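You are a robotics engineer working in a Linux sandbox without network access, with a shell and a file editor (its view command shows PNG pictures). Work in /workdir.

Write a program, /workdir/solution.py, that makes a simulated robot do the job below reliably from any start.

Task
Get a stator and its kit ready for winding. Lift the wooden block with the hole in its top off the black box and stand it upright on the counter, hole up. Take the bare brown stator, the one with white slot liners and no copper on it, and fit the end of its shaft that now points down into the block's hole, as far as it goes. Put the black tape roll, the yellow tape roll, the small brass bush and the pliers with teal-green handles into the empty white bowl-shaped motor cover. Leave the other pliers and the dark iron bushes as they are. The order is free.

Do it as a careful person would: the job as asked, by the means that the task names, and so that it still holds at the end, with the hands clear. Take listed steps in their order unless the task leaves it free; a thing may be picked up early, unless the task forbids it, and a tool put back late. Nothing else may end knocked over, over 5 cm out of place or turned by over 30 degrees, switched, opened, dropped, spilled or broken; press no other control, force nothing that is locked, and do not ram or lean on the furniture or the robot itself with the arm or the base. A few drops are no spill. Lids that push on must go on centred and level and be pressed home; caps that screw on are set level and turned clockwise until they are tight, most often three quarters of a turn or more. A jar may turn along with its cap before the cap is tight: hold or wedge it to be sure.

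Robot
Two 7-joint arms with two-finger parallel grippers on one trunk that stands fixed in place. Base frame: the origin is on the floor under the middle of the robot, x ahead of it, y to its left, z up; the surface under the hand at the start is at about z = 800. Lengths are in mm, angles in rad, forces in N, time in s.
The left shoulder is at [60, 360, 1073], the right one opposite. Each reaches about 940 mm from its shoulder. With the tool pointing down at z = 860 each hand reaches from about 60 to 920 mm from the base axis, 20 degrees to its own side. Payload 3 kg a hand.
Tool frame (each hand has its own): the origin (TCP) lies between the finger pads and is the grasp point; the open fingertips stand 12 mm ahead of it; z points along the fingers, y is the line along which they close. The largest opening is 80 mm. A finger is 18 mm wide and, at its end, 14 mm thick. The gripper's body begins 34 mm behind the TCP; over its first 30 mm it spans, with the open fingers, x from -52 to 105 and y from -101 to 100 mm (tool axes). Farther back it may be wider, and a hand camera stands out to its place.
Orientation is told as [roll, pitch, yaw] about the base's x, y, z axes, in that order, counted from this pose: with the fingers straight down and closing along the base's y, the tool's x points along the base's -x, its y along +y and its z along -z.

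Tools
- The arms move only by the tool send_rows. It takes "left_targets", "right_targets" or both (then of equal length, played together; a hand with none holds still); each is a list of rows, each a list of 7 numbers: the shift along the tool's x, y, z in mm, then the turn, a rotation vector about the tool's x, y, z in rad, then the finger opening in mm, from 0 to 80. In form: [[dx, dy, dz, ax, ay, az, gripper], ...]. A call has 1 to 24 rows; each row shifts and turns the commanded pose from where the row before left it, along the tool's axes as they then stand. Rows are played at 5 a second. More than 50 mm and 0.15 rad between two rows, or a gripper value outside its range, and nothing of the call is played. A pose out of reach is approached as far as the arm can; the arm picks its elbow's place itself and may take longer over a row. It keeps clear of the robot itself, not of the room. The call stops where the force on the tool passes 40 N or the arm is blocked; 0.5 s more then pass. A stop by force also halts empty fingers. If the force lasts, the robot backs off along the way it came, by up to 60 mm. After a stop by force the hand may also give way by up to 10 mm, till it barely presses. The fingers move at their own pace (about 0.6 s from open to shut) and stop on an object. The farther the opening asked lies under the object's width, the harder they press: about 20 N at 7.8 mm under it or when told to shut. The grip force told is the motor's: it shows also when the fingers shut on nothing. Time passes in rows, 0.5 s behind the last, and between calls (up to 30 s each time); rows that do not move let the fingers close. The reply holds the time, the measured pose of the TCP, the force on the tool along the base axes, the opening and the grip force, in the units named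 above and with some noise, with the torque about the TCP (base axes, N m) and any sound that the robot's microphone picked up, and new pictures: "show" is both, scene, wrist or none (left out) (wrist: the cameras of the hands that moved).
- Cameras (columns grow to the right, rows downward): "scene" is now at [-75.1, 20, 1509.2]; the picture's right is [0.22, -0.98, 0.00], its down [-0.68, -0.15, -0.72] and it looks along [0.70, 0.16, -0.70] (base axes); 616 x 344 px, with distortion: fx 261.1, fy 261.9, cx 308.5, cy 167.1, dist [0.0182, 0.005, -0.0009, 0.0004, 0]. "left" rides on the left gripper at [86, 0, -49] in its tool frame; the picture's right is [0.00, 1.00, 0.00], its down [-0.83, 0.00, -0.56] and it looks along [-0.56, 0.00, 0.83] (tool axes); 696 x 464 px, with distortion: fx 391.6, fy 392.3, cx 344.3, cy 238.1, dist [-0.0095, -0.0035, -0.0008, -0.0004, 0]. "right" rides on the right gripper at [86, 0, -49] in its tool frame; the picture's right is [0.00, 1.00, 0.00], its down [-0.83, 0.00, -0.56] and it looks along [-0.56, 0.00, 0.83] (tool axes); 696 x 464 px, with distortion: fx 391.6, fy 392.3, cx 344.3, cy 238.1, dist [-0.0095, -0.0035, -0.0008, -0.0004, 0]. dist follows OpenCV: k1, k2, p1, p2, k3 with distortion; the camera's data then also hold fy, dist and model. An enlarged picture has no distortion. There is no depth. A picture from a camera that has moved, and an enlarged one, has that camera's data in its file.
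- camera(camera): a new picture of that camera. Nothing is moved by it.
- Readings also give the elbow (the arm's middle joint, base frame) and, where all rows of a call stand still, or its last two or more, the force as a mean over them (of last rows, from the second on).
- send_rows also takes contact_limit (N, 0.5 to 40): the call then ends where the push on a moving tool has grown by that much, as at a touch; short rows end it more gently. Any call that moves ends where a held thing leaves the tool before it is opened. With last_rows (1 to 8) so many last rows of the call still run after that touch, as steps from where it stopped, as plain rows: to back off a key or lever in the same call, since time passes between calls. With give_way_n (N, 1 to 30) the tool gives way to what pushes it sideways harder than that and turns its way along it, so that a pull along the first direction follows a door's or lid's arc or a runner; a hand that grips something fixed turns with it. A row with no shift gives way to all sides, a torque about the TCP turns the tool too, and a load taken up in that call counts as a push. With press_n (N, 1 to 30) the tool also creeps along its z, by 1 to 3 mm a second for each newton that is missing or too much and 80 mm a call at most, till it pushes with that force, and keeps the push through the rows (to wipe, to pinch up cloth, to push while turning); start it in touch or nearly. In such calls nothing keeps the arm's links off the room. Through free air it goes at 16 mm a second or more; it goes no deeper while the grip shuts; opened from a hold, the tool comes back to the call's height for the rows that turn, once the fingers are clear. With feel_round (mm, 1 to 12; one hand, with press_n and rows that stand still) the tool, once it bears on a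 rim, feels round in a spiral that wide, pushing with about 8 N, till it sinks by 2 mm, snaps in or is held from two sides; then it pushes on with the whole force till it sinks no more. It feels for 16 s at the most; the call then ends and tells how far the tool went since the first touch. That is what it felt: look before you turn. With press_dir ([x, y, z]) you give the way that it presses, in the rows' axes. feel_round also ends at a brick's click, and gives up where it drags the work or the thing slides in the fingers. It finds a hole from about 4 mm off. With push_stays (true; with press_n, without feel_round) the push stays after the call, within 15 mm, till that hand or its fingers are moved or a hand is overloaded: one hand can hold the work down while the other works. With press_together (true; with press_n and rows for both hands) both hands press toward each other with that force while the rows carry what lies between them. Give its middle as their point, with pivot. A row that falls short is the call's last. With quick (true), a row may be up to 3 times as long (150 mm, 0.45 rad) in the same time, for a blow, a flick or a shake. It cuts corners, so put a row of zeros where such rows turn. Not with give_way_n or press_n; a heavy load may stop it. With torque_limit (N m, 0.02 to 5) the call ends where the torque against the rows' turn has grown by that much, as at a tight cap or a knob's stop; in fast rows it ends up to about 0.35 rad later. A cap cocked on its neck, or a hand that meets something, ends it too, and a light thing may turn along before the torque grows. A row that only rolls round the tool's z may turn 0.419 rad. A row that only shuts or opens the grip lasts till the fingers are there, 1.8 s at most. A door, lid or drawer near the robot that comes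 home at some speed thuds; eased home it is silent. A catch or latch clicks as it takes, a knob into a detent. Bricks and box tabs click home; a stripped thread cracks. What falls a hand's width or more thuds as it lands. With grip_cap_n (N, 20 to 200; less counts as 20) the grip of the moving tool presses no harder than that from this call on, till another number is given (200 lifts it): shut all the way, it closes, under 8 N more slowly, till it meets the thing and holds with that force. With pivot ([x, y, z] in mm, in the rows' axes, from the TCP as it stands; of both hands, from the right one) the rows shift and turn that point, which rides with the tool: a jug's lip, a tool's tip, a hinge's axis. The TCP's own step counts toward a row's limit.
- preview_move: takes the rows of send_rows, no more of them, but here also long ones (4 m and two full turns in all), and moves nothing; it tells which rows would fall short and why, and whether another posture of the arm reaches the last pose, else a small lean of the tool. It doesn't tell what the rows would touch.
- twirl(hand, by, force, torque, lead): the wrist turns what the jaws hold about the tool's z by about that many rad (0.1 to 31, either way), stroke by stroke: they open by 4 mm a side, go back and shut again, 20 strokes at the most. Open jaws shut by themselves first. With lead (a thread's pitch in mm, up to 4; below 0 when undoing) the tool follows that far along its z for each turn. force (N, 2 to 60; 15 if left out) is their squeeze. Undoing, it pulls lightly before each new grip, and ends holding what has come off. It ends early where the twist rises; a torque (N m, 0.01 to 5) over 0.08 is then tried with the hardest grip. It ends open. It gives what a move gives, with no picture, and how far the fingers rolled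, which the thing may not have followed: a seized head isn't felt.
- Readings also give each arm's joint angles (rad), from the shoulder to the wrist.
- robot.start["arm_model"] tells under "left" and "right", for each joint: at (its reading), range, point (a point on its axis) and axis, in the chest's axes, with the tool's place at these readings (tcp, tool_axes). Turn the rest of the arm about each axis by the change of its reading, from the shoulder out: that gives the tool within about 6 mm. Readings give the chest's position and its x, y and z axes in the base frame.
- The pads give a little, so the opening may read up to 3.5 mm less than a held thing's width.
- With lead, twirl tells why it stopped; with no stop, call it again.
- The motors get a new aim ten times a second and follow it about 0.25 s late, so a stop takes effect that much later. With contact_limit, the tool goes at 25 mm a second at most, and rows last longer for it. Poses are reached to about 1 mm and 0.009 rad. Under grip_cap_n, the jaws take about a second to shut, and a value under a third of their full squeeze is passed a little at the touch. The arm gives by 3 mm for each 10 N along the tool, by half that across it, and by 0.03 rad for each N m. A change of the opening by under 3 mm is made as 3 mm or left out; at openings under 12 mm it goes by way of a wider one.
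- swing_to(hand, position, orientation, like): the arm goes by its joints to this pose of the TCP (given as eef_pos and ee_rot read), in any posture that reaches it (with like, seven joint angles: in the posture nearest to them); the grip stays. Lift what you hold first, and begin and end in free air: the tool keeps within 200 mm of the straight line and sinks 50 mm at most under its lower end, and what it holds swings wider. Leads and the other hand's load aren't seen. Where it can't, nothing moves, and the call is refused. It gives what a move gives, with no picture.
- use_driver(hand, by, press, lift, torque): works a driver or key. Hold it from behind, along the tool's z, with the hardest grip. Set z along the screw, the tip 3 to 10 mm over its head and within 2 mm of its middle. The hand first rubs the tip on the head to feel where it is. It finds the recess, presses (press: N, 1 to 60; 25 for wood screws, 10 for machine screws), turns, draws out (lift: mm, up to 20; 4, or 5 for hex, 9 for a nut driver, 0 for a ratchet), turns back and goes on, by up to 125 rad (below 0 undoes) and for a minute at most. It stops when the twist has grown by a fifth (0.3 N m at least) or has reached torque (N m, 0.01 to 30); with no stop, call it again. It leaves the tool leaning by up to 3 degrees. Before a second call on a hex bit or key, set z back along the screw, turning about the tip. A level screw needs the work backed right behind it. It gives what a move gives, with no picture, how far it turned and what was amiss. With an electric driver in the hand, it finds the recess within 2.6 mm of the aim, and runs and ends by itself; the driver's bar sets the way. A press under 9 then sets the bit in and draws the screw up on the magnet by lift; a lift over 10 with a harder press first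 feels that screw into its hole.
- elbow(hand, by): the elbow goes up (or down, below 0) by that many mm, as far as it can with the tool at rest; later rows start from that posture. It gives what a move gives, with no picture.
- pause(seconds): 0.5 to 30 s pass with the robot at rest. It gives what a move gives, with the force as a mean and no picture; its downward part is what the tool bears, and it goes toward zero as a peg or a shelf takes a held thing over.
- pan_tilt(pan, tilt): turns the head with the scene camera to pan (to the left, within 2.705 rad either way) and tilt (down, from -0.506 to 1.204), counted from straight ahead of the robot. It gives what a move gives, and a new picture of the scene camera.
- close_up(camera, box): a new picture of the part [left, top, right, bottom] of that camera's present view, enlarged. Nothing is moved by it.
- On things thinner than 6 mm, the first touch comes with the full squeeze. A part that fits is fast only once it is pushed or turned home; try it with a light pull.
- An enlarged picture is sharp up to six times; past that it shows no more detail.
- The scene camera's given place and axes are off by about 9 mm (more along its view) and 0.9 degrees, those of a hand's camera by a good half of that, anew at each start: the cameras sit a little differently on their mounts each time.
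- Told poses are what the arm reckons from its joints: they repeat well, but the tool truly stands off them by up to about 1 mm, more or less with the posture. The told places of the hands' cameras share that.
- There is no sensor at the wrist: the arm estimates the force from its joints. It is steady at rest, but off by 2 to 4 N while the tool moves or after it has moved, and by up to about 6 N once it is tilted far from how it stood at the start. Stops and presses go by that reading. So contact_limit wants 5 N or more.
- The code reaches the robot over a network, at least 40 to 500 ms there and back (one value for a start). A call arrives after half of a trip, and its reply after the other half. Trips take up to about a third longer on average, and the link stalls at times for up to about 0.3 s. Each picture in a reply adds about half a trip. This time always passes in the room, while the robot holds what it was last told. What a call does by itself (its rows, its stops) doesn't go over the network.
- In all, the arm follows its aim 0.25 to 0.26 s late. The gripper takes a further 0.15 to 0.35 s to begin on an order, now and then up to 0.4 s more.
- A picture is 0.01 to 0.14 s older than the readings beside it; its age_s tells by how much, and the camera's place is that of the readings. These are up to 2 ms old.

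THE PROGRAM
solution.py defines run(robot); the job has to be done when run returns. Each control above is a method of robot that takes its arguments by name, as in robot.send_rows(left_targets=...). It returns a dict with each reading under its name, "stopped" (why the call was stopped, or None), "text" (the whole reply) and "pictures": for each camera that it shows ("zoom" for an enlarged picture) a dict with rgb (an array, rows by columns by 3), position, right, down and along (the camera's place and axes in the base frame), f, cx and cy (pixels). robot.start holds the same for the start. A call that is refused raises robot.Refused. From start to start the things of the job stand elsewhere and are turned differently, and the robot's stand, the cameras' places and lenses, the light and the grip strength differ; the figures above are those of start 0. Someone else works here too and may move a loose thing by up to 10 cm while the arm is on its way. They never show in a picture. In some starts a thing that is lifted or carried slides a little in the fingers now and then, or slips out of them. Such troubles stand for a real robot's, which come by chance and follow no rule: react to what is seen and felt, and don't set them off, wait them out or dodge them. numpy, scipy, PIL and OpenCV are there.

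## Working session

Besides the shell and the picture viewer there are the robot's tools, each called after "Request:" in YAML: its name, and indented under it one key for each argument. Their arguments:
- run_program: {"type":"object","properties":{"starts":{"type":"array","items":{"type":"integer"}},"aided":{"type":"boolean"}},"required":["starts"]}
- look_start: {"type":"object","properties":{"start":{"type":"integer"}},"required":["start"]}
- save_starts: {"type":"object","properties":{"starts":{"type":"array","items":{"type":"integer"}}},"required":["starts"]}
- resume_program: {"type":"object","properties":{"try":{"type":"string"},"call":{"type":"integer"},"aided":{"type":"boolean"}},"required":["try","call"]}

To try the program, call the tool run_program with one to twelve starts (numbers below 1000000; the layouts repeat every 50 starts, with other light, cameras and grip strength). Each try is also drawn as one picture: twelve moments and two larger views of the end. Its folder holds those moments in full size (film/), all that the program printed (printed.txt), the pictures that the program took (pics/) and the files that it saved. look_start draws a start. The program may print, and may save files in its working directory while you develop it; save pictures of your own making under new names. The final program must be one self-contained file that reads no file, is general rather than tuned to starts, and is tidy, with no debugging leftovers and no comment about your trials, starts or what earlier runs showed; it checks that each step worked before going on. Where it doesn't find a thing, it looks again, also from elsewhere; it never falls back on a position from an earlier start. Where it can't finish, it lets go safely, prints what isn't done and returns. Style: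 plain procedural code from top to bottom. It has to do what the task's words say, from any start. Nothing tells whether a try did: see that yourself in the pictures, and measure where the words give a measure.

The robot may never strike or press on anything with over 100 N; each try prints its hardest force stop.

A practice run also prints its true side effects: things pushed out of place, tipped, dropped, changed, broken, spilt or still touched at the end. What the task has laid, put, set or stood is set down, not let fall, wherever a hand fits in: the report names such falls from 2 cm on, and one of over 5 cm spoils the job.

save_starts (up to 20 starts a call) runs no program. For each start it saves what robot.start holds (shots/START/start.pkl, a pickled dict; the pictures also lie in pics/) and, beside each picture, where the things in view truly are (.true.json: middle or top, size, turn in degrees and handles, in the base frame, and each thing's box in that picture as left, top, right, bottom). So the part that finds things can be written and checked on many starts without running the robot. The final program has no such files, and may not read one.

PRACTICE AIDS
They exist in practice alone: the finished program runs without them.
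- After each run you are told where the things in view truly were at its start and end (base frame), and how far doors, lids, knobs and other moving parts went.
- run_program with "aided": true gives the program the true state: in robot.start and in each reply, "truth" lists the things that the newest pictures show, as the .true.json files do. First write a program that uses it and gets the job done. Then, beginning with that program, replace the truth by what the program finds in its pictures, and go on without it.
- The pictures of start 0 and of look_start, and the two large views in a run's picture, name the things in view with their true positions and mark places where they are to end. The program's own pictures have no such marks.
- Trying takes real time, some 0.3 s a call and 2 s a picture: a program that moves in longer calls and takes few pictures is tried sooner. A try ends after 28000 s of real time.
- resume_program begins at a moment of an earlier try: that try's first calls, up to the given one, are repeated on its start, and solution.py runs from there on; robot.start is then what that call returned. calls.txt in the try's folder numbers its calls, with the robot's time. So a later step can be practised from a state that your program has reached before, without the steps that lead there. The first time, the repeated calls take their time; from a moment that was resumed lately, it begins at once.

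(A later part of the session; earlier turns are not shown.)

Request:
run_program:
  starts: [107,112,113,114,115,116,117,118,119,120]
  aided: true

```text
start 107: the program ran to its end; ended at 327 s after 154 calls; force stops 0; side effects: none; picture: runs/024_start107/film.png
truly, at the start (base frame, mm): wooden stator stand middle [610.0, -230.0, 905.0], turned -90.0 degrees; bare stator middle [392.0, 90.0, 866.0], turned -82.0 degrees; stator stand hole top [610.0, -230.0, 924.0], turned -90.0 degrees; insulating tape roll middle [507.0, 331.0, 809.0], turned -90.0 degrees; spare cover top [640.0, 70.0, 807.0], turned -90.0 degrees; yellow tape roll middle [490.0, 210.0, 809.0], turned -90.0 degrees; brass shaft bush middle [530.0, 83.0, 807.0], turned 33.0 degrees; teal nose pliers middle [450.0, 365.0, 808.0], turned -5.0 degrees; gold fan motor shaft middle [635.0, 302.0, 879.0], turned to 0.0 degrees (shut 0.0, open 360.0); yellow screwdriver middle [435.0, 273.0, 812.0], turned 85.0 degrees; teal nose pliers handle middle [433.0, 388.0, 816.0], turned to 1.0 degrees (shut 0.0, open 34.0); red nose pliers middle [455.0, 395.0, 805.0], turned -15.0 degrees; slate fan motor shaft middle [618.0, 505.0, 920.0], turned to 0.0 degrees (shut 0.0, open 360.0); red nose pliers handle middle [446.0, 419.0, 805.0], turned to 2.0 degrees (shut 0.0, open 34.0); gold fan motor middle [635.0, 302.0, 833.0], turned -70.0 degrees; bottle cap middle [447.0, 647.0, 1093.0], turned -30.0 degrees
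truly, at the end (base frame, mm): wooden stator stand middle [453.0, -227.0, 850.0], turned -90.0 degrees; bare stator middle [454.0, -227.0, 931.0], turned -148.0 degrees; stator stand hole top [453.0, -227.0, 869.0], turned -90.0 degrees; insulating tape roll middle [640.0, 89.0, 825.0], turned 26.0 degrees; spare cover top [639.0, 69.0, 807.0], turned -93.0 degrees; yellow tape roll middle [642.0, 38.0, 823.0], turned 164.0 degrees; brass shaft bush middle [613.0, 41.0, 820.0], turned 98.0 degrees; teal nose pliers middle [641.0, 52.0, 852.0], turned 60.0 degrees; bottle cap middle [447.0, 647.0, 1093.0], turned -30.0 degrees; water bottle middle [447.0, 647.0, 949.0], turned -30.0 degrees; slate fan motor shaft middle [618.0, 505.0, 920.0], turned to 0.0 degrees (shut 0.0, open 360.0); red nose pliers handle middle [446.0, 419.0, 805.0], turned to 2.0 degrees (shut 0.0, open 34.0); red nose pliers middle [455.0, 395.0, 805.0], turned -15.0 degrees; pink combination pliers middle [428.0, 506.0, 807.0], turned -19.0 degrees; pink combination pliers handle middle [417.0, 539.0, 807.0], turned to 5.0 degrees (shut 0.0, open 34.0)
truly, parts that move: gold fan motor shaft turns from 0 (shut) to 360 (open) degrees: 0 at the start, 0 to 0 on the way, 0 at the end; teal nose pliers handle turns from 0 (shut) to 34 (open) degrees: 1 at the start, -0 to 1 on the way, 0.1 at the end; slate fan motor shaft turns from 0 (shut) to 360 (open) degrees: 0 at the start, 0 to 0 on the way, 0 at the end; red nose pliers handle turns from 0 (shut) to 34 (open) degrees: 2 at the start, 2 to 2 on the way, 2 at the end; brown fan motor shaft turns from 0 (shut) to 360 (open) degrees: 0 at the start, 0 to 0 on the way, 0 at the end; pink combination pliers handle turns from 0 (shut) to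 34 (open) degrees: 5 at the start, 5 to 5 on the way, 5 at the end; capacitor drawer slides from 0 (shut) to 300 (open) mm: 0 at the start, 0 to 0 on the way, 0 at the end; bearing drawer slides from 0 (shut) to 300 (open) mm: 0 at the start, 0 to 0 on the way, 0 at the end
All done.

start 112: the program ran to its end; ended at 427 s after 203 calls; force stops 1, the hardest at 40 N; side effects: none; picture: runs/024_start112/film.png
truly, at the start (base frame, mm): wooden stator stand middle [610.0, -180.0, 905.0], turned -90.0 degrees; bare stator middle [392.0, 141.0, 866.0], turned -82.0 degrees; stator stand hole top [610.0, -180.0, 924.0], turned -90.0 degrees; insulating tape roll middle [507.0, 381.0, 809.0], turned -90.0 degrees; spare cover top [640.0, 120.0, 807.0], turned -90.0 degrees; yellow tape roll middle [490.0, 260.0, 809.0], turned -90.0 degrees; brass shaft bush middle [515.0, 195.0, 807.0], turned 88.0 degrees; teal nose pliers middle [450.0, 415.0, 808.0], turned -5.0 degrees; brown fan motor shaft middle [799.0, -85.0, 895.0], turned to 0.0 degrees (shut 0.0, open 360.0); yellow screwdriver middle [435.0, 323.0, 812.0], turned 85.0 degrees; gold fan motor shaft middle [635.0, 352.0, 879.0], turned to 0.0 degrees (shut 0.0, open 360.0); black ballast box middle [610.0, -180.0, 827.0], turned -90.0 degrees; teal nose pliers handle middle [433.0, 438.0, 816.0], turned to 1.0 degrees (shut 0.0, open 34.0); red nose pliers middle [455.0, 445.0, 805.0], turned -15.0 degrees; gold fan motor middle [635.0, 352.0, 833.0], turned -70.0 degrees; red nose pliers handle middle [446.0, 469.0, 805.0], turned to 2.0 degrees (shut 0.0, open 34.0)
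truly, at the end (base frame, mm): wooden stator stand middle [453.0, -176.0, 850.0], turned -92.0 degrees; bare stator middle [454.0, -175.0, 931.0], turned -163.0 degrees; insulating tape roll middle [654.0, 138.0, 825.0], turned -90.0 degrees; spare cover top [641.0, 122.0, 807.0], turned -92.0 degrees; yellow tape roll middle [614.0, 105.0, 822.0], turned -125.0 degrees; brass shaft bush middle [611.0, 142.0, 823.0], turned 144.0 degrees; teal nose pliers middle [622.0, 130.0, 854.0], turned -62.0 degrees; bottle cap middle [447.0, 697.0, 1093.0], turned -30.0 degrees; slate fan motor shaft middle [618.0, 555.0, 920.0], turned to 0.0 degrees (shut 0.0, open 360.0); water bottle middle [447.0, 697.0, 949.0], turned -30.0 degrees; red nose pliers middle [455.0, 445.0, 805.0], turned -15.0 degrees; gold fan motor shaft middle [635.0, 352.0, 879.0], turned to 0.0 degrees (shut 0.0, open 360.0); red nose pliers handle middle [446.0, 469.0, 805.0], turned to 2.0 degrees (shut 0.0, open 34.0); yellow screwdriver middle [435.0, 323.0, 812.0], turned 85.0 degrees; pink combination pliers middle [428.0, 556.0, 807.0], turned -19.0 degrees
truly, parts that move: brown fan motor shaft turns from 0 (shut) to 360 (open) degrees: 0 at the start, 0 to 0 on the way, 0 at the end; gold fan motor shaft turns from 0 (shut) to 360 (open) degrees: 0 at the start, 0 to 0 on the way, 0 at the end; teal nose pliers handle turns from 0 (shut) to 34 (open) degrees: 1 at the start, 0.4 to 1.7 on the way, 1.7 at the end; red nose pliers handle turns from 0 (shut) to 34 (open) degrees: 2 at the start, 2 to 2 on the way, 2 at the end; slate fan motor shaft turns from 0 (shut) to 360 (open) degrees: 0 at the start, 0 to 0 on the way, 0 at the end; capacitor drawer slides from 0 (shut) to 300 (open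) mm: 0 at the start, 0 to 0 on the way, 0 at the end; bearing drawer slides from 0 (shut) to 300 (open) mm: 0 at the start, 0 to 0 on the way, 0 at the end; tool drawer slides from 0 (shut) to 300 (open) mm: 0 at the start, 0 to 0 on the way, 0 at the end
The bush slipped out of the fingers.
The block slipped out of the fingers.
All done.

start 113: the program ran to its end; ended at 411 s after 203 calls; force stops 0; side effects: none; picture: runs/024_start113/film.png
truly, at the start (base frame, mm): wooden stator stand middle [610.0, -230.0, 905.0], turned -90.0 degrees; bare stator middle [392.0, 90.0, 866.0], turned -82.0 degrees; stator stand hole top [610.0, -230.0, 924.0], turned -90.0 degrees; insulating tape roll middle [507.0, 331.0, 809.0], turned -90.0 degrees; spare cover top [640.0, 70.0, 807.0], turned -90.0 degrees; yellow tape roll middle [490.0, 210.0, 809.0], turned -90.0 degrees; brass shaft bush middle [445.0, -98.0, 807.0], turned -41.0 degrees; teal nose pliers middle [450.0, 365.0, 808.0], turned -5.0 degrees; black ballast box middle [610.0, -230.0, 827.0], turned -90.0 degrees; gold fan motor shaft middle [635.0, 302.0, 879.0], turned to 0.0 degrees (shut 0.0, open 360.0); slate fan motor shaft middle [618.0, 505.0, 920.0], turned to 0.0 degrees (shut 0.0, open 360.0); brown fan motor shaft middle [799.0, -135.0, 895.0], turned to 0.0 degrees (shut 0.0, open 360.0); gold fan motor middle [635.0, 302.0, 833.0], turned -70.0 degrees; teal nose pliers handle middle [433.0, 388.0, 816.0], turned to 1.0 degrees (shut 0.0, open 34.0); red nose pliers middle [455.0, 395.0, 805.0], turned -15.0 degrees; red nose pliers handle middle [446.0, 419.0, 805.0], turned to 2.0 degrees (shut 0.0, open 34.0)
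truly, at the end (base frame, mm): wooden stator stand middle [454.0, -225.0, 850.0], turned -90.0 degrees; bare stator middle [455.0, -224.0, 931.0], turned -148.0 degrees; insulating tape roll middle [621.0, 75.0, 826.0], turned -3.0 degrees; spare cover top [644.0, 69.0, 807.0], turned -87.0 degrees; yellow tape roll middle [674.0, 74.0, 823.0], turned -73.0 degrees; brass shaft bush middle [645.0, 34.0, 819.0], turned -18.0 degrees; teal nose pliers middle [655.0, 50.0, 855.0], turned 90.0 degrees; water bottle middle [447.0, 647.0, 949.0], turned -30.0 degrees; slate fan motor shaft middle [618.0, 505.0, 920.0], turned to 0.0 degrees (shut 0.0, open 360.0); red nose pliers handle middle [447.0, 419.0, 805.0], turned to 1.2 degrees (shut 0.0, open 34.0); red nose pliers middle [456.0, 396.0, 805.0], turned -15.0 degrees; pink combination pliers middle [428.0, 506.0, 807.0], turned -19.0 degrees; pink combination pliers handle middle [417.0, 539.0, 807.0], turned to 5.0 degrees (shut 0.0, open 34.0); gold fan motor shaft middle [635.0, 302.0, 879.0], turned to -0.0 degrees (shut 0.0, open 360.0)
truly, parts that move: gold fan motor shaft turns from 0 (shut) to 360 (open) degrees: 0 at the start, 0 to 0 on the way, -0 at the end; slate fan motor shaft turns from 0 (shut) to 360 (open) degrees: 0 at the start, 0 to 0 on the way, 0 at the end; brown fan motor shaft turns from 0 (shut) to 360 (open) degrees: 0 at the start, 0 to 0 on the way, 0 at the end; teal nose pliers handle turns from 0 (shut) to 34 (open) degrees: 1 at the start, -0 to 1 on the way, 0.2 at the end; red nose pliers handle turns from 0 (shut) to 34 (open) degrees: 2 at the start, 1.2 to 2 on the way, 1.2 at the end; pink combination pliers handle turns from 0 (shut) to 34 (open) degrees: 5 at the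 start, 5 to 5 on the way, 5 at the end; capacitor drawer slides from 0 (shut) to 300 (open) mm: 0 at the start, 0 to 0 on the way, 0 at the end; bearing drawer slides from 0 (shut) to 300 (open) mm: 0 at the start, 0 to 0 on the way, 0 at the end
The yellow tape slipped out of the fingers.
The pliers slipped out of the fingers.
All done.

start 114: the program ran to its end; ended at 455 s after 201 calls; force stops 1, the hardest at 40 N; side effects: none; picture: runs/024_start114/film.png
truly, at the start (base frame, mm): wooden stator stand middle [610.0, -180.0, 905.0], turned -90.0 degrees; bare stator middle [392.0, 140.0, 866.0], turned -82.0 degrees; stator stand hole top [610.0, -180.0, 924.0], turned -90.0 degrees; insulating tape roll middle [507.0, 381.0, 809.0], turned -90.0 degrees; spare cover top [640.0, 120.0, 807.0], turned -90.0 degrees; yellow tape roll middle [490.0, 260.0, 809.0], turned -90.0 degrees; brass shaft bush middle [515.0, 193.0, 807.0], turned 14.0 degrees; teal nose pliers middle [450.0, 415.0, 808.0], turned -5.0 degrees; slate fan motor shaft middle [618.0, 555.0, 920.0], turned to 0.0 degrees (shut 0.0, open 360.0); gold fan motor shaft middle [635.0, 352.0, 879.0], turned to 0.0 degrees (shut 0.0, open 360.0); bottle cap middle [447.0, 697.0, 1093.0], turned -30.0 degrees; black ballast box middle [610.0, -180.0, 827.0], turned -90.0 degrees; brown fan motor shaft middle [799.0, -85.0, 895.0], turned to 0.0 degrees (shut 0.0, open 360.0); gold fan motor middle [635.0, 352.0, 833.0], turned -70.0 degrees; teal nose pliers handle middle [433.0, 438.0, 816.0], turned to 1.0 degrees (shut 0.0, open 34.0); slate fan motor middle [618.0, 555.0, 833.0], turned -40.0 degrees
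truly, at the end (base frame, mm): wooden stator stand middle [452.0, -176.0, 850.0], turned -90.0 degrees; bare stator middle [453.0, -175.0, 931.0], turned -154.0 degrees; insulating tape roll middle [622.0, 135.0, 827.0], turned -7.0 degrees; spare cover top [640.0, 120.0, 807.0], turned -90.0 degrees; yellow tape roll middle [659.0, 95.0, 823.0], turned -37.0 degrees; brass shaft bush middle [625.0, 83.0, 820.0], turned 158.0 degrees; teal nose pliers middle [637.0, 102.0, 850.0], turned 38.0 degrees; bottle cap middle [447.0, 697.0, 1093.0], turned -30.0 degrees; slate fan motor shaft middle [618.0, 555.0, 920.0], turned to 0.0 degrees (shut 0.0, open 360.0); water bottle middle [447.0, 697.0, 949.0], turned -30.0 degrees; red nose pliers middle [455.0, 445.0, 805.0], turned -15.0 degrees; gold fan motor shaft middle [635.0, 352.0, 879.0], turned to 0.0 degrees (shut 0.0, open 360.0); red nose pliers handle middle [446.0, 469.0, 805.0], turned to 2.0 degrees (shut 0.0, open 34.0); yellow screwdriver middle [435.0, 323.0, 812.0], turned 85.0 degrees
truly, parts that move: slate fan motor shaft turns from 0 (shut) to 360 (open) degrees: 0 at the start, 0 to 0 on the way, 0 at the end; gold fan motor shaft turns from 0 (shut) to 360 (open) degrees: 0 at the start, 0 to 0 on the way, 0 at the end; brown fan motor shaft turns from 0 (shut) to 360 (open) degrees: 0 at the start, 0 to 0 on the way, 0 at the end; teal nose pliers handle turns from 0 (shut) to 34 (open) degrees: 1 at the start, -0 to 1.2 on the way, 1.2 at the end; red nose pliers handle turns from 0 (shut) to 34 (open) degrees: 2 at the start, 2 to 2 on the way, 2 at the end; capacitor drawer slides from 0 (shut) to 300 (open) mm: 0 at the start, 0 to 0 on the way, 0 at the end; bearing drawer slides from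 0 (shut) to 300 (open) mm: 0 at the start, 0 to 0 on the way, 0 at the end; tool drawer slides from 0 (shut) to 300 (open) mm: 0 at the start, 0 to 0 on the way, 0 at the end
All done.

start 115: the program ran to its end; ended at 311 s after 152 calls; force stops 0; side effects: none; picture: runs/024_start115/film.png
truly, at the start (base frame, mm): wooden stator stand middle [610.0, -230.0, 905.0], turned -90.0 degrees; bare stator middle [392.0, 90.0, 866.0], turned -82.0 degrees; stator stand hole top [610.0, -230.0, 924.0], turned -90.0 degrees; insulating tape roll middle [507.0, 331.0, 809.0], turned -90.0 degrees; spare cover top [640.0, 70.0, 807.0], turned -90.0 degrees; yellow tape roll middle [490.0, 210.0, 809.0], turned -90.0 degrees; brass shaft bush middle [559.0, -52.0, 807.0], turned -6.0 degrees; teal nose pliers middle [450.0, 365.0, 808.0], turned -5.0 degrees; gold fan motor shaft middle [635.0, 302.0, 879.0], turned to 0.0 degrees (shut 0.0, open 360.0); black ballast box middle [610.0, -230.0, 827.0], turned -90.0 degrees; slate fan motor shaft middle [618.0, 505.0, 920.0], turned to 0.0 degrees (shut 0.0, open 360.0); brown fan motor shaft middle [799.0, -135.0, 895.0], turned to 0.0 degrees (shut 0.0, open 360.0); gold fan motor middle [635.0, 302.0, 833.0], turned -70.0 degrees; bottle cap middle [447.0, 647.0, 1093.0], turned -30.0 degrees; spare motor cover middle [640.0, 70.0, 833.0], turned -90.0 degrees; wound stator middle [806.0, 151.0, 879.0], turned -80.0 degrees
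truly, at the end (base frame, mm): wooden stator stand middle [451.0, -228.0, 850.0], turned -90.0 degrees; bare stator middle [454.0, -227.0, 931.0], turned -149.0 degrees; stator stand hole top [451.0, -228.0, 869.0], turned -90.0 degrees; insulating tape roll middle [659.0, 84.0, 827.0], turned -126.0 degrees; spare cover top [639.0, 72.0, 807.0], turned -92.0 degrees; yellow tape roll middle [609.0, 65.0, 823.0], turned -144.0 degrees; brass shaft bush middle [622.0, 101.0, 820.0], turned 47.0 degrees; teal nose pliers middle [618.0, 83.0, 851.0], turned -75.0 degrees; bottle cap middle [447.0, 647.0, 1093.0], turned -30.0 degrees; water bottle middle [447.0, 647.0, 949.0], turned -30.0 degrees; slate fan motor shaft middle [618.0, 505.0, 920.0], turned to 0.0 degrees (shut 0.0, open 360.0); red nose pliers handle middle [446.0, 419.0, 805.0], turned to 2.0 degrees (shut 0.0, open 34.0); red nose pliers middle [455.0, 395.0, 805.0], turned -15.0 degrees; pink combination pliers middle [428.0, 506.0, 807.0], turned -19.0 degrees; pink combination pliers handle middle [417.0, 539.0, 807.0], turned to 5.0 degrees (shut 0.0, open 34.0)
truly, parts that move: gold fan motor shaft turns from 0 (shut) to 360 (open) degrees: 0 at the start, 0 to 0 on the way, -0 at the end; slate fan motor shaft turns from 0 (shut) to 360 (open) degrees: 0 at the start, 0 to 0 on the way, 0 at the end; brown fan motor shaft turns from 0 (shut) to 360 (open) degrees: 0 at the start, 0 to 0 on the way, 0 at the end; teal nose pliers handle turns from 0 (shut) to 34 (open) degrees: 1 at the start, 0.7 to 2.3 on the way, 2.3 at the end; red nose pliers handle turns from 0 (shut) to 34 (open) degrees: 2 at the start, 2 to 2 on the way, 2 at the end; pink combination pliers handle turns from 0 (shut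) to 34 (open) degrees: 5 at the start, 5 to 5 on the way, 5 at the end; capacitor drawer slides from 0 (shut) to 300 (open) mm: 0 at the start, 0 to 0 on the way, 0 at the end; bearing drawer slides from 0 (shut) to 300 (open) mm: 0 at the start, 0 to 0 on the way, 0 at the end
All done.

start 116: the program ran to its end; ended at 335 s after 152 calls; force stops 0; side effects: none; picture: runs/024_start116/film.png
truly, at the start (base frame, mm): wooden stator stand middle [660.0, -180.0, 905.0], turned -90.0 degrees; bare stator middle [442.0, 140.0, 866.0], turned -82.0 degrees; stator stand hole top [660.0, -180.0, 924.0], turned -90.0 degrees; insulating tape roll middle [557.0, 381.0, 809.0], turned -90.0 degrees; spare cover top [690.0, 120.0, 807.0], turned -90.0 degrees; yellow tape roll middle [579.0, 183.0, 809.0], turned 93.0 degrees; brass shaft bush middle [559.0, 49.0, 807.0], turned 101.0 degrees; teal nose pliers middle [500.0, 415.0, 808.0], turned -5.0 degrees; bottle cap middle [497.0, 697.0, 1093.0], turned -30.0 degrees; slate fan motor shaft middle [668.0, 555.0, 920.0], turned to 0.0 degrees (shut 0.0, open 360.0); gold fan motor shaft middle [685.0, 352.0, 879.0], turned to 0.0 degrees (shut 0.0, open 360.0); black ballast box middle [660.0, -180.0, 827.0], turned -90.0 degrees; teal nose pliers handle middle [483.0, 438.0, 816.0], turned to 1.0 degrees (shut 0.0, open 34.0); red nose pliers middle [505.0, 445.0, 805.0], turned -15.0 degrees; gold fan motor middle [685.0, 352.0, 833.0], turned -70.0 degrees; red nose pliers handle middle [496.0, 469.0, 805.0], turned to 2.0 degrees (shut 0.0, open 34.0)
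truly, at the end (base frame, mm): wooden stator stand middle [500.0, -177.0, 850.0], turned -90.0 degrees; bare stator middle [500.0, -177.0, 931.0], turned -148.0 degrees; insulating tape roll middle [706.0, 137.0, 827.0], turned -117.0 degrees; spare cover top [689.0, 121.0, 807.0], turned -93.0 degrees; yellow tape roll middle [666.0, 100.0, 823.0], turned 148.0 degrees; brass shaft bush middle [658.0, 136.0, 820.0], turned 81.0 degrees; teal nose pliers middle [668.0, 117.0, 854.0], turned -33.0 degrees; bottle cap middle [497.0, 697.0, 1093.0], turned -30.0 degrees; water bottle middle [497.0, 697.0, 949.0], turned -30.0 degrees; slate fan motor shaft middle [668.0, 555.0, 920.0], turned to 0.0 degrees (shut 0.0, open 360.0); yellow screwdriver middle [485.0, 323.0, 812.0], turned 85.0 degrees; red nose pliers middle [505.0, 445.0, 805.0], turned -15.0 degrees; red nose pliers handle middle [496.0, 469.0, 805.0], turned to 2.0 degrees (shut 0.0, open 34.0)
truly, parts that move: slate fan motor shaft turns from 0 (shut) to 360 (open) degrees: 0 at the start, 0 to 0 on the way, 0 at the end; gold fan motor shaft turns from 0 (shut) to 360 (open) degrees: 0 at the start, 0 to 0 on the way, -0 at the end; teal nose pliers handle turns from 0 (shut) to 34 (open) degrees: 1 at the start, -0 to 2 on the way, 2 at the end; red nose pliers handle turns from 0 (shut) to 34 (open) degrees: 2 at the start, 2 to 2 on the way, 2 at the end; brown fan motor shaft turns from 0 (shut) to 360 (open) degrees: 0 at the start, 0 to 0 on the way, 0 at the end; bearing drawer slides from 0 (shut) to 300 (open) mm: 0 at the start, 0 to 0 on the way, 0 at the end; capacitor drawer slides from 0 (shut) to 300 (open) mm: 0 at the start, 0 to 0 on the way, 0 at the end; tool drawer slides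 from 0 (shut) to 300 (open) mm: 0 at the start, 0 to 0 on the way, 0 at the end
All done.

start 117: the program ran to its end; ended at 317 s after 157 calls; force stops 0; side effects: none; picture: runs/024_start117/film.png
truly, at the start (base frame, mm): wooden stator stand middle [660.0, -230.0, 905.0], turned -90.0 degrees; bare stator middle [442.0, 90.0, 866.0], turned -82.0 degrees; stator stand hole top [660.0, -230.0, 924.0], turned -90.0 degrees; insulating tape roll middle [557.0, 331.0, 809.0], turned -90.0 degrees; spare cover top [690.0, 70.0, 807.0], turned -90.0 degrees; yellow tape roll middle [540.0, 210.0, 809.0], turned -90.0 degrees; brass shaft bush middle [571.0, -97.0, 807.0], turned -15.0 degrees; teal nose pliers middle [500.0, 365.0, 808.0], turned -5.0 degrees; bottle cap middle [497.0, 647.0, 1093.0], turned -30.0 degrees; gold fan motor shaft middle [685.0, 302.0, 879.0], turned to 0.0 degrees (shut 0.0, open 360.0); slate fan motor shaft middle [668.0, 505.0, 920.0], turned to 0.0 degrees (shut 0.0, open 360.0); teal nose pliers handle middle [483.0, 388.0, 816.0], turned to 1.0 degrees (shut 0.0, open 34.0); red nose pliers middle [505.0, 395.0, 805.0], turned -15.0 degrees; yellow screwdriver middle [485.0, 273.0, 812.0], turned 85.0 degrees; red nose pliers handle middle [496.0, 419.0, 805.0], turned to 2.0 degrees (shut 0.0, open 34.0); gold fan motor middle [685.0, 302.0, 833.0], turned -70.0 degrees
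truly, at the end (base frame, mm): wooden stator stand middle [501.0, -227.0, 850.0], turned -90.0 degrees; bare stator middle [501.0, -228.0, 931.0], turned -148.0 degrees; insulating tape roll middle [712.0, 78.0, 827.0], turned -114.0 degrees; spare cover top [689.0, 69.0, 807.0], turned -89.0 degrees; yellow tape roll middle [659.0, 58.0, 822.0], turned -135.0 degrees; brass shaft bush middle [668.0, 96.0, 819.0], turned 19.0 degrees; teal nose pliers middle [672.0, 81.0, 850.0], turned -85.0 degrees; bottle cap middle [497.0, 647.0, 1093.0], turned -30.0 degrees; water bottle middle [497.0, 647.0, 949.0], turned -30.0 degrees; slate fan motor shaft middle [668.0, 505.0, 920.0], turned to 0.0 degrees (shut 0.0, open 360.0); pink combination pliers middle [478.0, 506.0, 807.0], turned -19.0 degrees; red nose pliers middle [505.0, 395.0, 805.0], turned -15.0 degrees; red nose pliers handle middle [496.0, 419.0, 805.0], turned to 2.0 degrees (shut 0.0, open 34.0)
truly, parts that move: gold fan motor shaft turns from 0 (shut) to 360 (open) degrees: 0 at the start, 0 to 0 on the way, 0 at the end; slate fan motor shaft turns from 0 (shut) to 360 (open) degrees: 0 at the start, 0 to 0 on the way, 0 at the end; teal nose pliers handle turns from 0 (shut) to 34 (open) degrees: 1 at the start, -0 to 1 on the way, 0.9 at the end; red nose pliers handle turns from 0 (shut) to 34 (open) degrees: 2 at the start, 2 to 2 on the way, 2 at the end; brown fan motor shaft turns from 0 (shut) to 360 (open) degrees: 0 at the start, 0 to 0 on the way, 0 at the end; capacitor drawer slides from 0 (shut) to 300 (open) mm: 0 at the start, 0 to 0 on the way, 0 at the end; bearing drawer slides from 0 (shut) to 300 (open) mm: 0 at the start, 0 to 0 on the way, 0 at the end; tool drawer slides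 from 0 (shut) to 300 (open) mm: 0 at the start, 0 to 0 on the way, 0 at the end
All done.

start 118: the program ran to its end; ended at 324 s after 151 calls; force stops 0; side effects: none; picture: runs/024_start118/film.png
truly, at the start (base frame, mm): wooden stator stand middle [560.0, -230.0, 905.0], turned -90.0 degrees; bare stator middle [342.0, 90.0, 866.0], turned -82.0 degrees; stator stand hole top [560.0, -230.0, 924.0], turned -90.0 degrees; insulating tape roll middle [457.0, 331.0, 809.0], turned -90.0 degrees; spare cover top [590.0, 70.0, 807.0], turned -90.0 degrees; yellow tape roll middle [440.0, 210.0, 809.0], turned -90.0 degrees; brass shaft bush middle [461.0, 98.0, 807.0], turned 130.0 degrees; teal nose pliers middle [400.0, 365.0, 808.0], turned -5.0 degrees; gold fan motor shaft middle [585.0, 302.0, 879.0], turned to 0.0 degrees (shut 0.0, open 360.0); slate fan motor shaft middle [568.0, 505.0, 920.0], turned to 0.0 degrees (shut 0.0, open 360.0); gold fan motor middle [585.0, 302.0, 833.0], turned -70.0 degrees; bottle cap middle [397.0, 647.0, 1093.0], turned -30.0 degrees; teal nose pliers handle middle [383.0, 388.0, 816.0], turned to 1.0 degrees (shut 0.0, open 34.0); red nose pliers middle [405.0, 395.0, 805.0], turned -15.0 degrees; red nose pliers handle middle [396.0, 419.0, 805.0], turned to 2.0 degrees (shut 0.0, open 34.0); slate fan motor middle [568.0, 505.0, 833.0], turned -40.0 degrees
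truly, at the end (base frame, mm): wooden stator stand middle [402.0, -225.0, 850.0], turned -90.0 degrees; bare stator middle [401.0, -227.0, 931.0], turned -179.0 degrees; stator stand hole top [402.0, -225.0, 869.0], turned -90.0 degrees; insulating tape roll middle [568.0, 74.0, 827.0], turned 20.0 degrees; spare cover top [592.0, 70.0, 807.0], turned -90.0 degrees; yellow tape roll middle [620.0, 84.0, 823.0], turned 66.0 degrees; brass shaft bush middle [609.0, 40.0, 820.0], turned 80.0 degrees; teal nose pliers middle [606.0, 55.0, 853.0], turned 87.0 degrees; bottle cap middle [397.0, 647.0, 1093.0], turned -30.0 degrees; slate fan motor shaft middle [568.0, 505.0, 920.0], turned to 0.0 degrees (shut 0.0, open 360.0); water bottle middle [397.0, 647.0, 949.0], turned -30.0 degrees; gold fan motor shaft middle [585.0, 302.0, 879.0], turned to 0.0 degrees (shut 0.0, open 360.0); red nose pliers handle middle [396.0, 419.0, 805.0], turned to 2.0 degrees (shut 0.0, open 34.0); red nose pliers middle [405.0, 395.0, 805.0], turned -15.0 degrees; pink combination pliers middle [378.0, 506.0, 807.0], turned -19.0 degrees; pink combination pliers handle middle [367.0, 539.0, 807.0], turned to 5.0 degrees (shut 0.0, open 34.0)
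truly, parts that move: gold fan motor shaft turns from 0 (shut) to 360 (open) degrees: 0 at the start, 0 to 0 on the way, 0 at the end; slate fan motor shaft turns from 0 (shut) to 360 (open) degrees: 0 at the start, 0 to 0 on the way, 0 at the end; teal nose pliers handle turns from 0 (shut) to 34 (open) degrees: 1 at the start, 0 to 2.1 on the way, 2.1 at the end; red nose pliers handle turns from 0 (shut) to 34 (open) degrees: 2 at the start, 2 to 2 on the way, 2 at the end; brown fan motor shaft turns from 0 (shut) to 360 (open) degrees: 0 at the start, 0 to 0 on the way, 0 at the end; capacitor drawer slides from 0 (shut) to 300 (open) mm: 0 at the start, 0 to 0 on the way, 0 at the end; bearing drawer slides from 0 (shut) to 300 (open) mm: 0 at the start, 0 to 0 on the way, 0 at the end; tool drawer slides from 0 (shut) to 300 (open) mm: 0 at the start, 0 to 0 on the way, 0 at the end
All done.

start 119: the program ran to its end; ended at 367 s after 161 calls; force stops 1, the hardest at 40 N; side effects: stator stand tipped; picture: runs/024_start119/film.png
truly, at the start (base frame, mm): wooden stator stand middle [660.0, -230.0, 905.0], turned -90.0 degrees; bare stator middle [442.0, 90.0, 866.0], turned -82.0 degrees; stator stand hole top [660.0, -230.0, 924.0], turned -90.0 degrees; insulating tape roll middle [557.0, 331.0, 809.0], turned -90.0 degrees; spare cover top [690.0, 70.0, 807.0], turned -90.0 degrees; yellow tape roll middle [540.0, 210.0, 809.0], turned -90.0 degrees; brass shaft bush middle [605.0, -47.0, 807.0], turned -153.0 degrees; teal nose pliers middle [500.0, 365.0, 808.0], turned -5.0 degrees; gold fan motor shaft middle [685.0, 302.0, 879.0], turned to 0.0 degrees (shut 0.0, open 360.0); gold fan motor middle [685.0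, 302.0, 833.0], turned -70.0 degrees; slate fan motor shaft middle [668.0, 505.0, 920.0], turned to 0.0 degrees (shut 0.0, open 360.0); wound stator middle [856.0, 151.0, 879.0], turned -80.0 degrees; threading wire middle [743.0, 179.0, 805.0], turned -90.0 degrees; spare motor cover middle [690.0, 70.0, 833.0], turned -90.0 degrees; wound stator middle [852.0, 342.0, 879.0], turned -80.0 degrees; cardboard sheet middle [772.0, 212.0, 801.0], turned -90.0 degrees
truly, at the end (base frame, mm): wooden stator stand middle [478.0, -241.0, 860.0], turned -78.0 degrees; bare stator middle [442.0, 90.0, 866.0], turned -82.0 degrees; insulating tape roll middle [667.0, 80.0, 828.0], turned -18.0 degrees; spare cover top [692.0, 70.0, 807.0], turned -89.0 degrees; yellow tape roll middle [708.0, 43.0, 823.0], turned -38.0 degrees; brass shaft bush middle [669.0, 42.0, 820.0], turned 157.0 degrees; teal nose pliers middle [690.0, 52.0, 850.0], turned 48.0 degrees; bottle cap middle [497.0, 647.0, 1093.0], turned -30.0 degrees; water bottle middle [497.0, 647.0, 949.0], turned -30.0 degrees; slate fan motor shaft middle [668.0, 505.0, 920.0], turned to 0.0 degrees (shut 0.0, open 360.0); pink combination pliers middle [478.0, 506.0, 807.0], turned -19.0 degrees; red nose pliers middle [505.0, 395.0, 805.0], turned -15.0 degrees; red nose pliers handle middle [496.0, 419.0, 805.0], turned to 2.0 degrees (shut 0.0, open 34.0)
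truly, parts that move: gold fan motor shaft turns from 0 (shut) to 360 (open) degrees: 0 at the start, 0 to 0 on the way, 0 at the end; slate fan motor shaft turns from 0 (shut) to 360 (open) degrees: 0 at the start, 0 to 0 on the way, 0 at the end; brown fan motor shaft turns from 0 (shut) to 360 (open) degrees: 0 at the start, 0 to 0 on the way, 0 at the end; teal nose pliers handle turns from 0 (shut) to 34 (open) degrees: 1 at the start, -0 to 1.9 on the way, 1.9 at the end; red nose pliers handle turns from 0 (shut) to 34 (open) degrees: 2 at the start, 2 to 2 on the way, 2 at the end; capacitor drawer slides from 0 (shut) to 300 (open) mm: 0 at the start, 0 to 0 on the way, 0 at the end; bearing drawer slides from 0 (shut) to 300 (open) mm: 0 at the start, 0 to 0 on the way, 0 at the end; tool drawer slides from 0 (shut) to 300 (open) mm: 0 at the start, 0 to 0 on the way, 0 at the end
The block slipped out of the fingers.
Not done, or not seen to be done: block, stator

start 120: the program ran to its end; ended at 468 s after 189 calls; force stops 0; side effects: none; picture: runs/024_start120/film.png
truly, at the start (base frame, mm): wooden stator stand middle [610.0, -180.0, 905.0], turned -90.0 degrees; bare stator middle [392.0, 141.0, 866.0], turned -82.0 degrees; stator stand hole top [610.0, -180.0, 924.0], turned -90.0 degrees; insulating tape roll middle [507.0, 381.0, 809.0], turned -90.0 degrees; spare cover top [622.0, 134.0, 807.0], turned -4.0 degrees; yellow tape roll middle [490.0, 260.0, 809.0], turned -90.0 degrees; brass shaft bush middle [552.0, -19.0, 807.0], turned 20.0 degrees; teal nose pliers middle [450.0, 415.0, 808.0], turned -5.0 degrees; gold fan motor shaft middle [635.0, 352.0, 879.0], turned to 0.0 degrees (shut 0.0, open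 360.0); slate fan motor shaft middle [618.0, 555.0, 920.0], turned to 0.0 degrees (shut 0.0, open 360.0); bottle cap middle [447.0, 697.0, 1093.0], turned -30.0 degrees; gold fan motor middle [635.0, 352.0, 833.0], turned -70.0 degrees; teal nose pliers handle middle [433.0, 438.0, 816.0], turned to 1.0 degrees (shut 0.0, open 34.0); yellow screwdriver middle [435.0, 323.0, 812.0], turned 85.0 degrees; red nose pliers middle [455.0, 445.0, 805.0], turned -15.0 degrees; red nose pliers handle middle [446.0, 469.0, 805.0], turned to 2.0 degrees (shut 0.0, open 34.0)
truly, at the end (base frame, mm): wooden stator stand middle [450.0, -178.0, 850.0], turned -90.0 degrees; bare stator middle [451.0, -178.0, 931.0], turned 167.0 degrees; stator stand hole top [450.0, -178.0, 869.0], turned -90.0 degrees; insulating tape roll middle [642.0, 150.0, 827.0], turned -115.0 degrees; spare cover top [621.0, 137.0, 807.0], turned -7.0 degrees; yellow tape roll middle [590.0, 133.0, 823.0], turned 36.0 degrees; brass shaft bush middle [596.0, 165.0, 820.0], turned -43.0 degrees; teal nose pliers middle [601.0, 143.0, 850.0], turned -64.0 degrees; bottle cap middle [447.0, 697.0, 1093.0], turned -30.0 degrees; slate fan motor shaft middle [618.0, 555.0, 920.0], turned to 0.0 degrees (shut 0.0, open 360.0); water bottle middle [447.0, 697.0, 949.0], turned -30.0 degrees; red nose pliers middle [455.0, 445.0, 805.0], turned -15.0 degrees; gold fan motor shaft middle [635.0, 352.0, 879.0], turned to 0.0 degrees (shut 0.0, open 360.0); red nose pliers handle middle [446.0, 469.0, 805.0], turned to 2.0 degrees (shut 0.0, open 34.0); yellow screwdriver middle [435.0, 323.0, 812.0], turned 85.0 degrees
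truly, parts that move: gold fan motor shaft turns from 0 (shut) to 360 (open) degrees: 0 at the start, 0 to 0 on the way, 0 at the end; slate fan motor shaft turns from 0 (shut) to 360 (open) degrees: 0 at the start, 0 to 0 on the way, 0 at the end; teal nose pliers handle turns from 0 (shut) to 34 (open) degrees: 1 at the start, -0 to 1.9 on the way, 1.9 at the end; red nose pliers handle turns from 0 (shut) to 34 (open) degrees: 2 at the start, 2 to 2 on the way, 2 at the end; brown fan motor shaft turns from 0 (shut) to 360 (open) degrees: 0 at the start, 0 to 0 on the way, 0 at the end; capacitor drawer slides from 0 (shut) to 300 (open) mm: 0 at the start, 0 to 0 on the way, 0 at the end; bearing drawer slides from 0 (shut) to 300 (open) mm: 0 at the start, 0 to 0 on the way, 0 at the end; tool drawer slides from 0 (shut) to 300 (open) mm: 0 at the start, 0 to 0 on the way, 0 at the end
The stator slipped out of the fingers.
The stator slipped out of the fingers.
All done.
```

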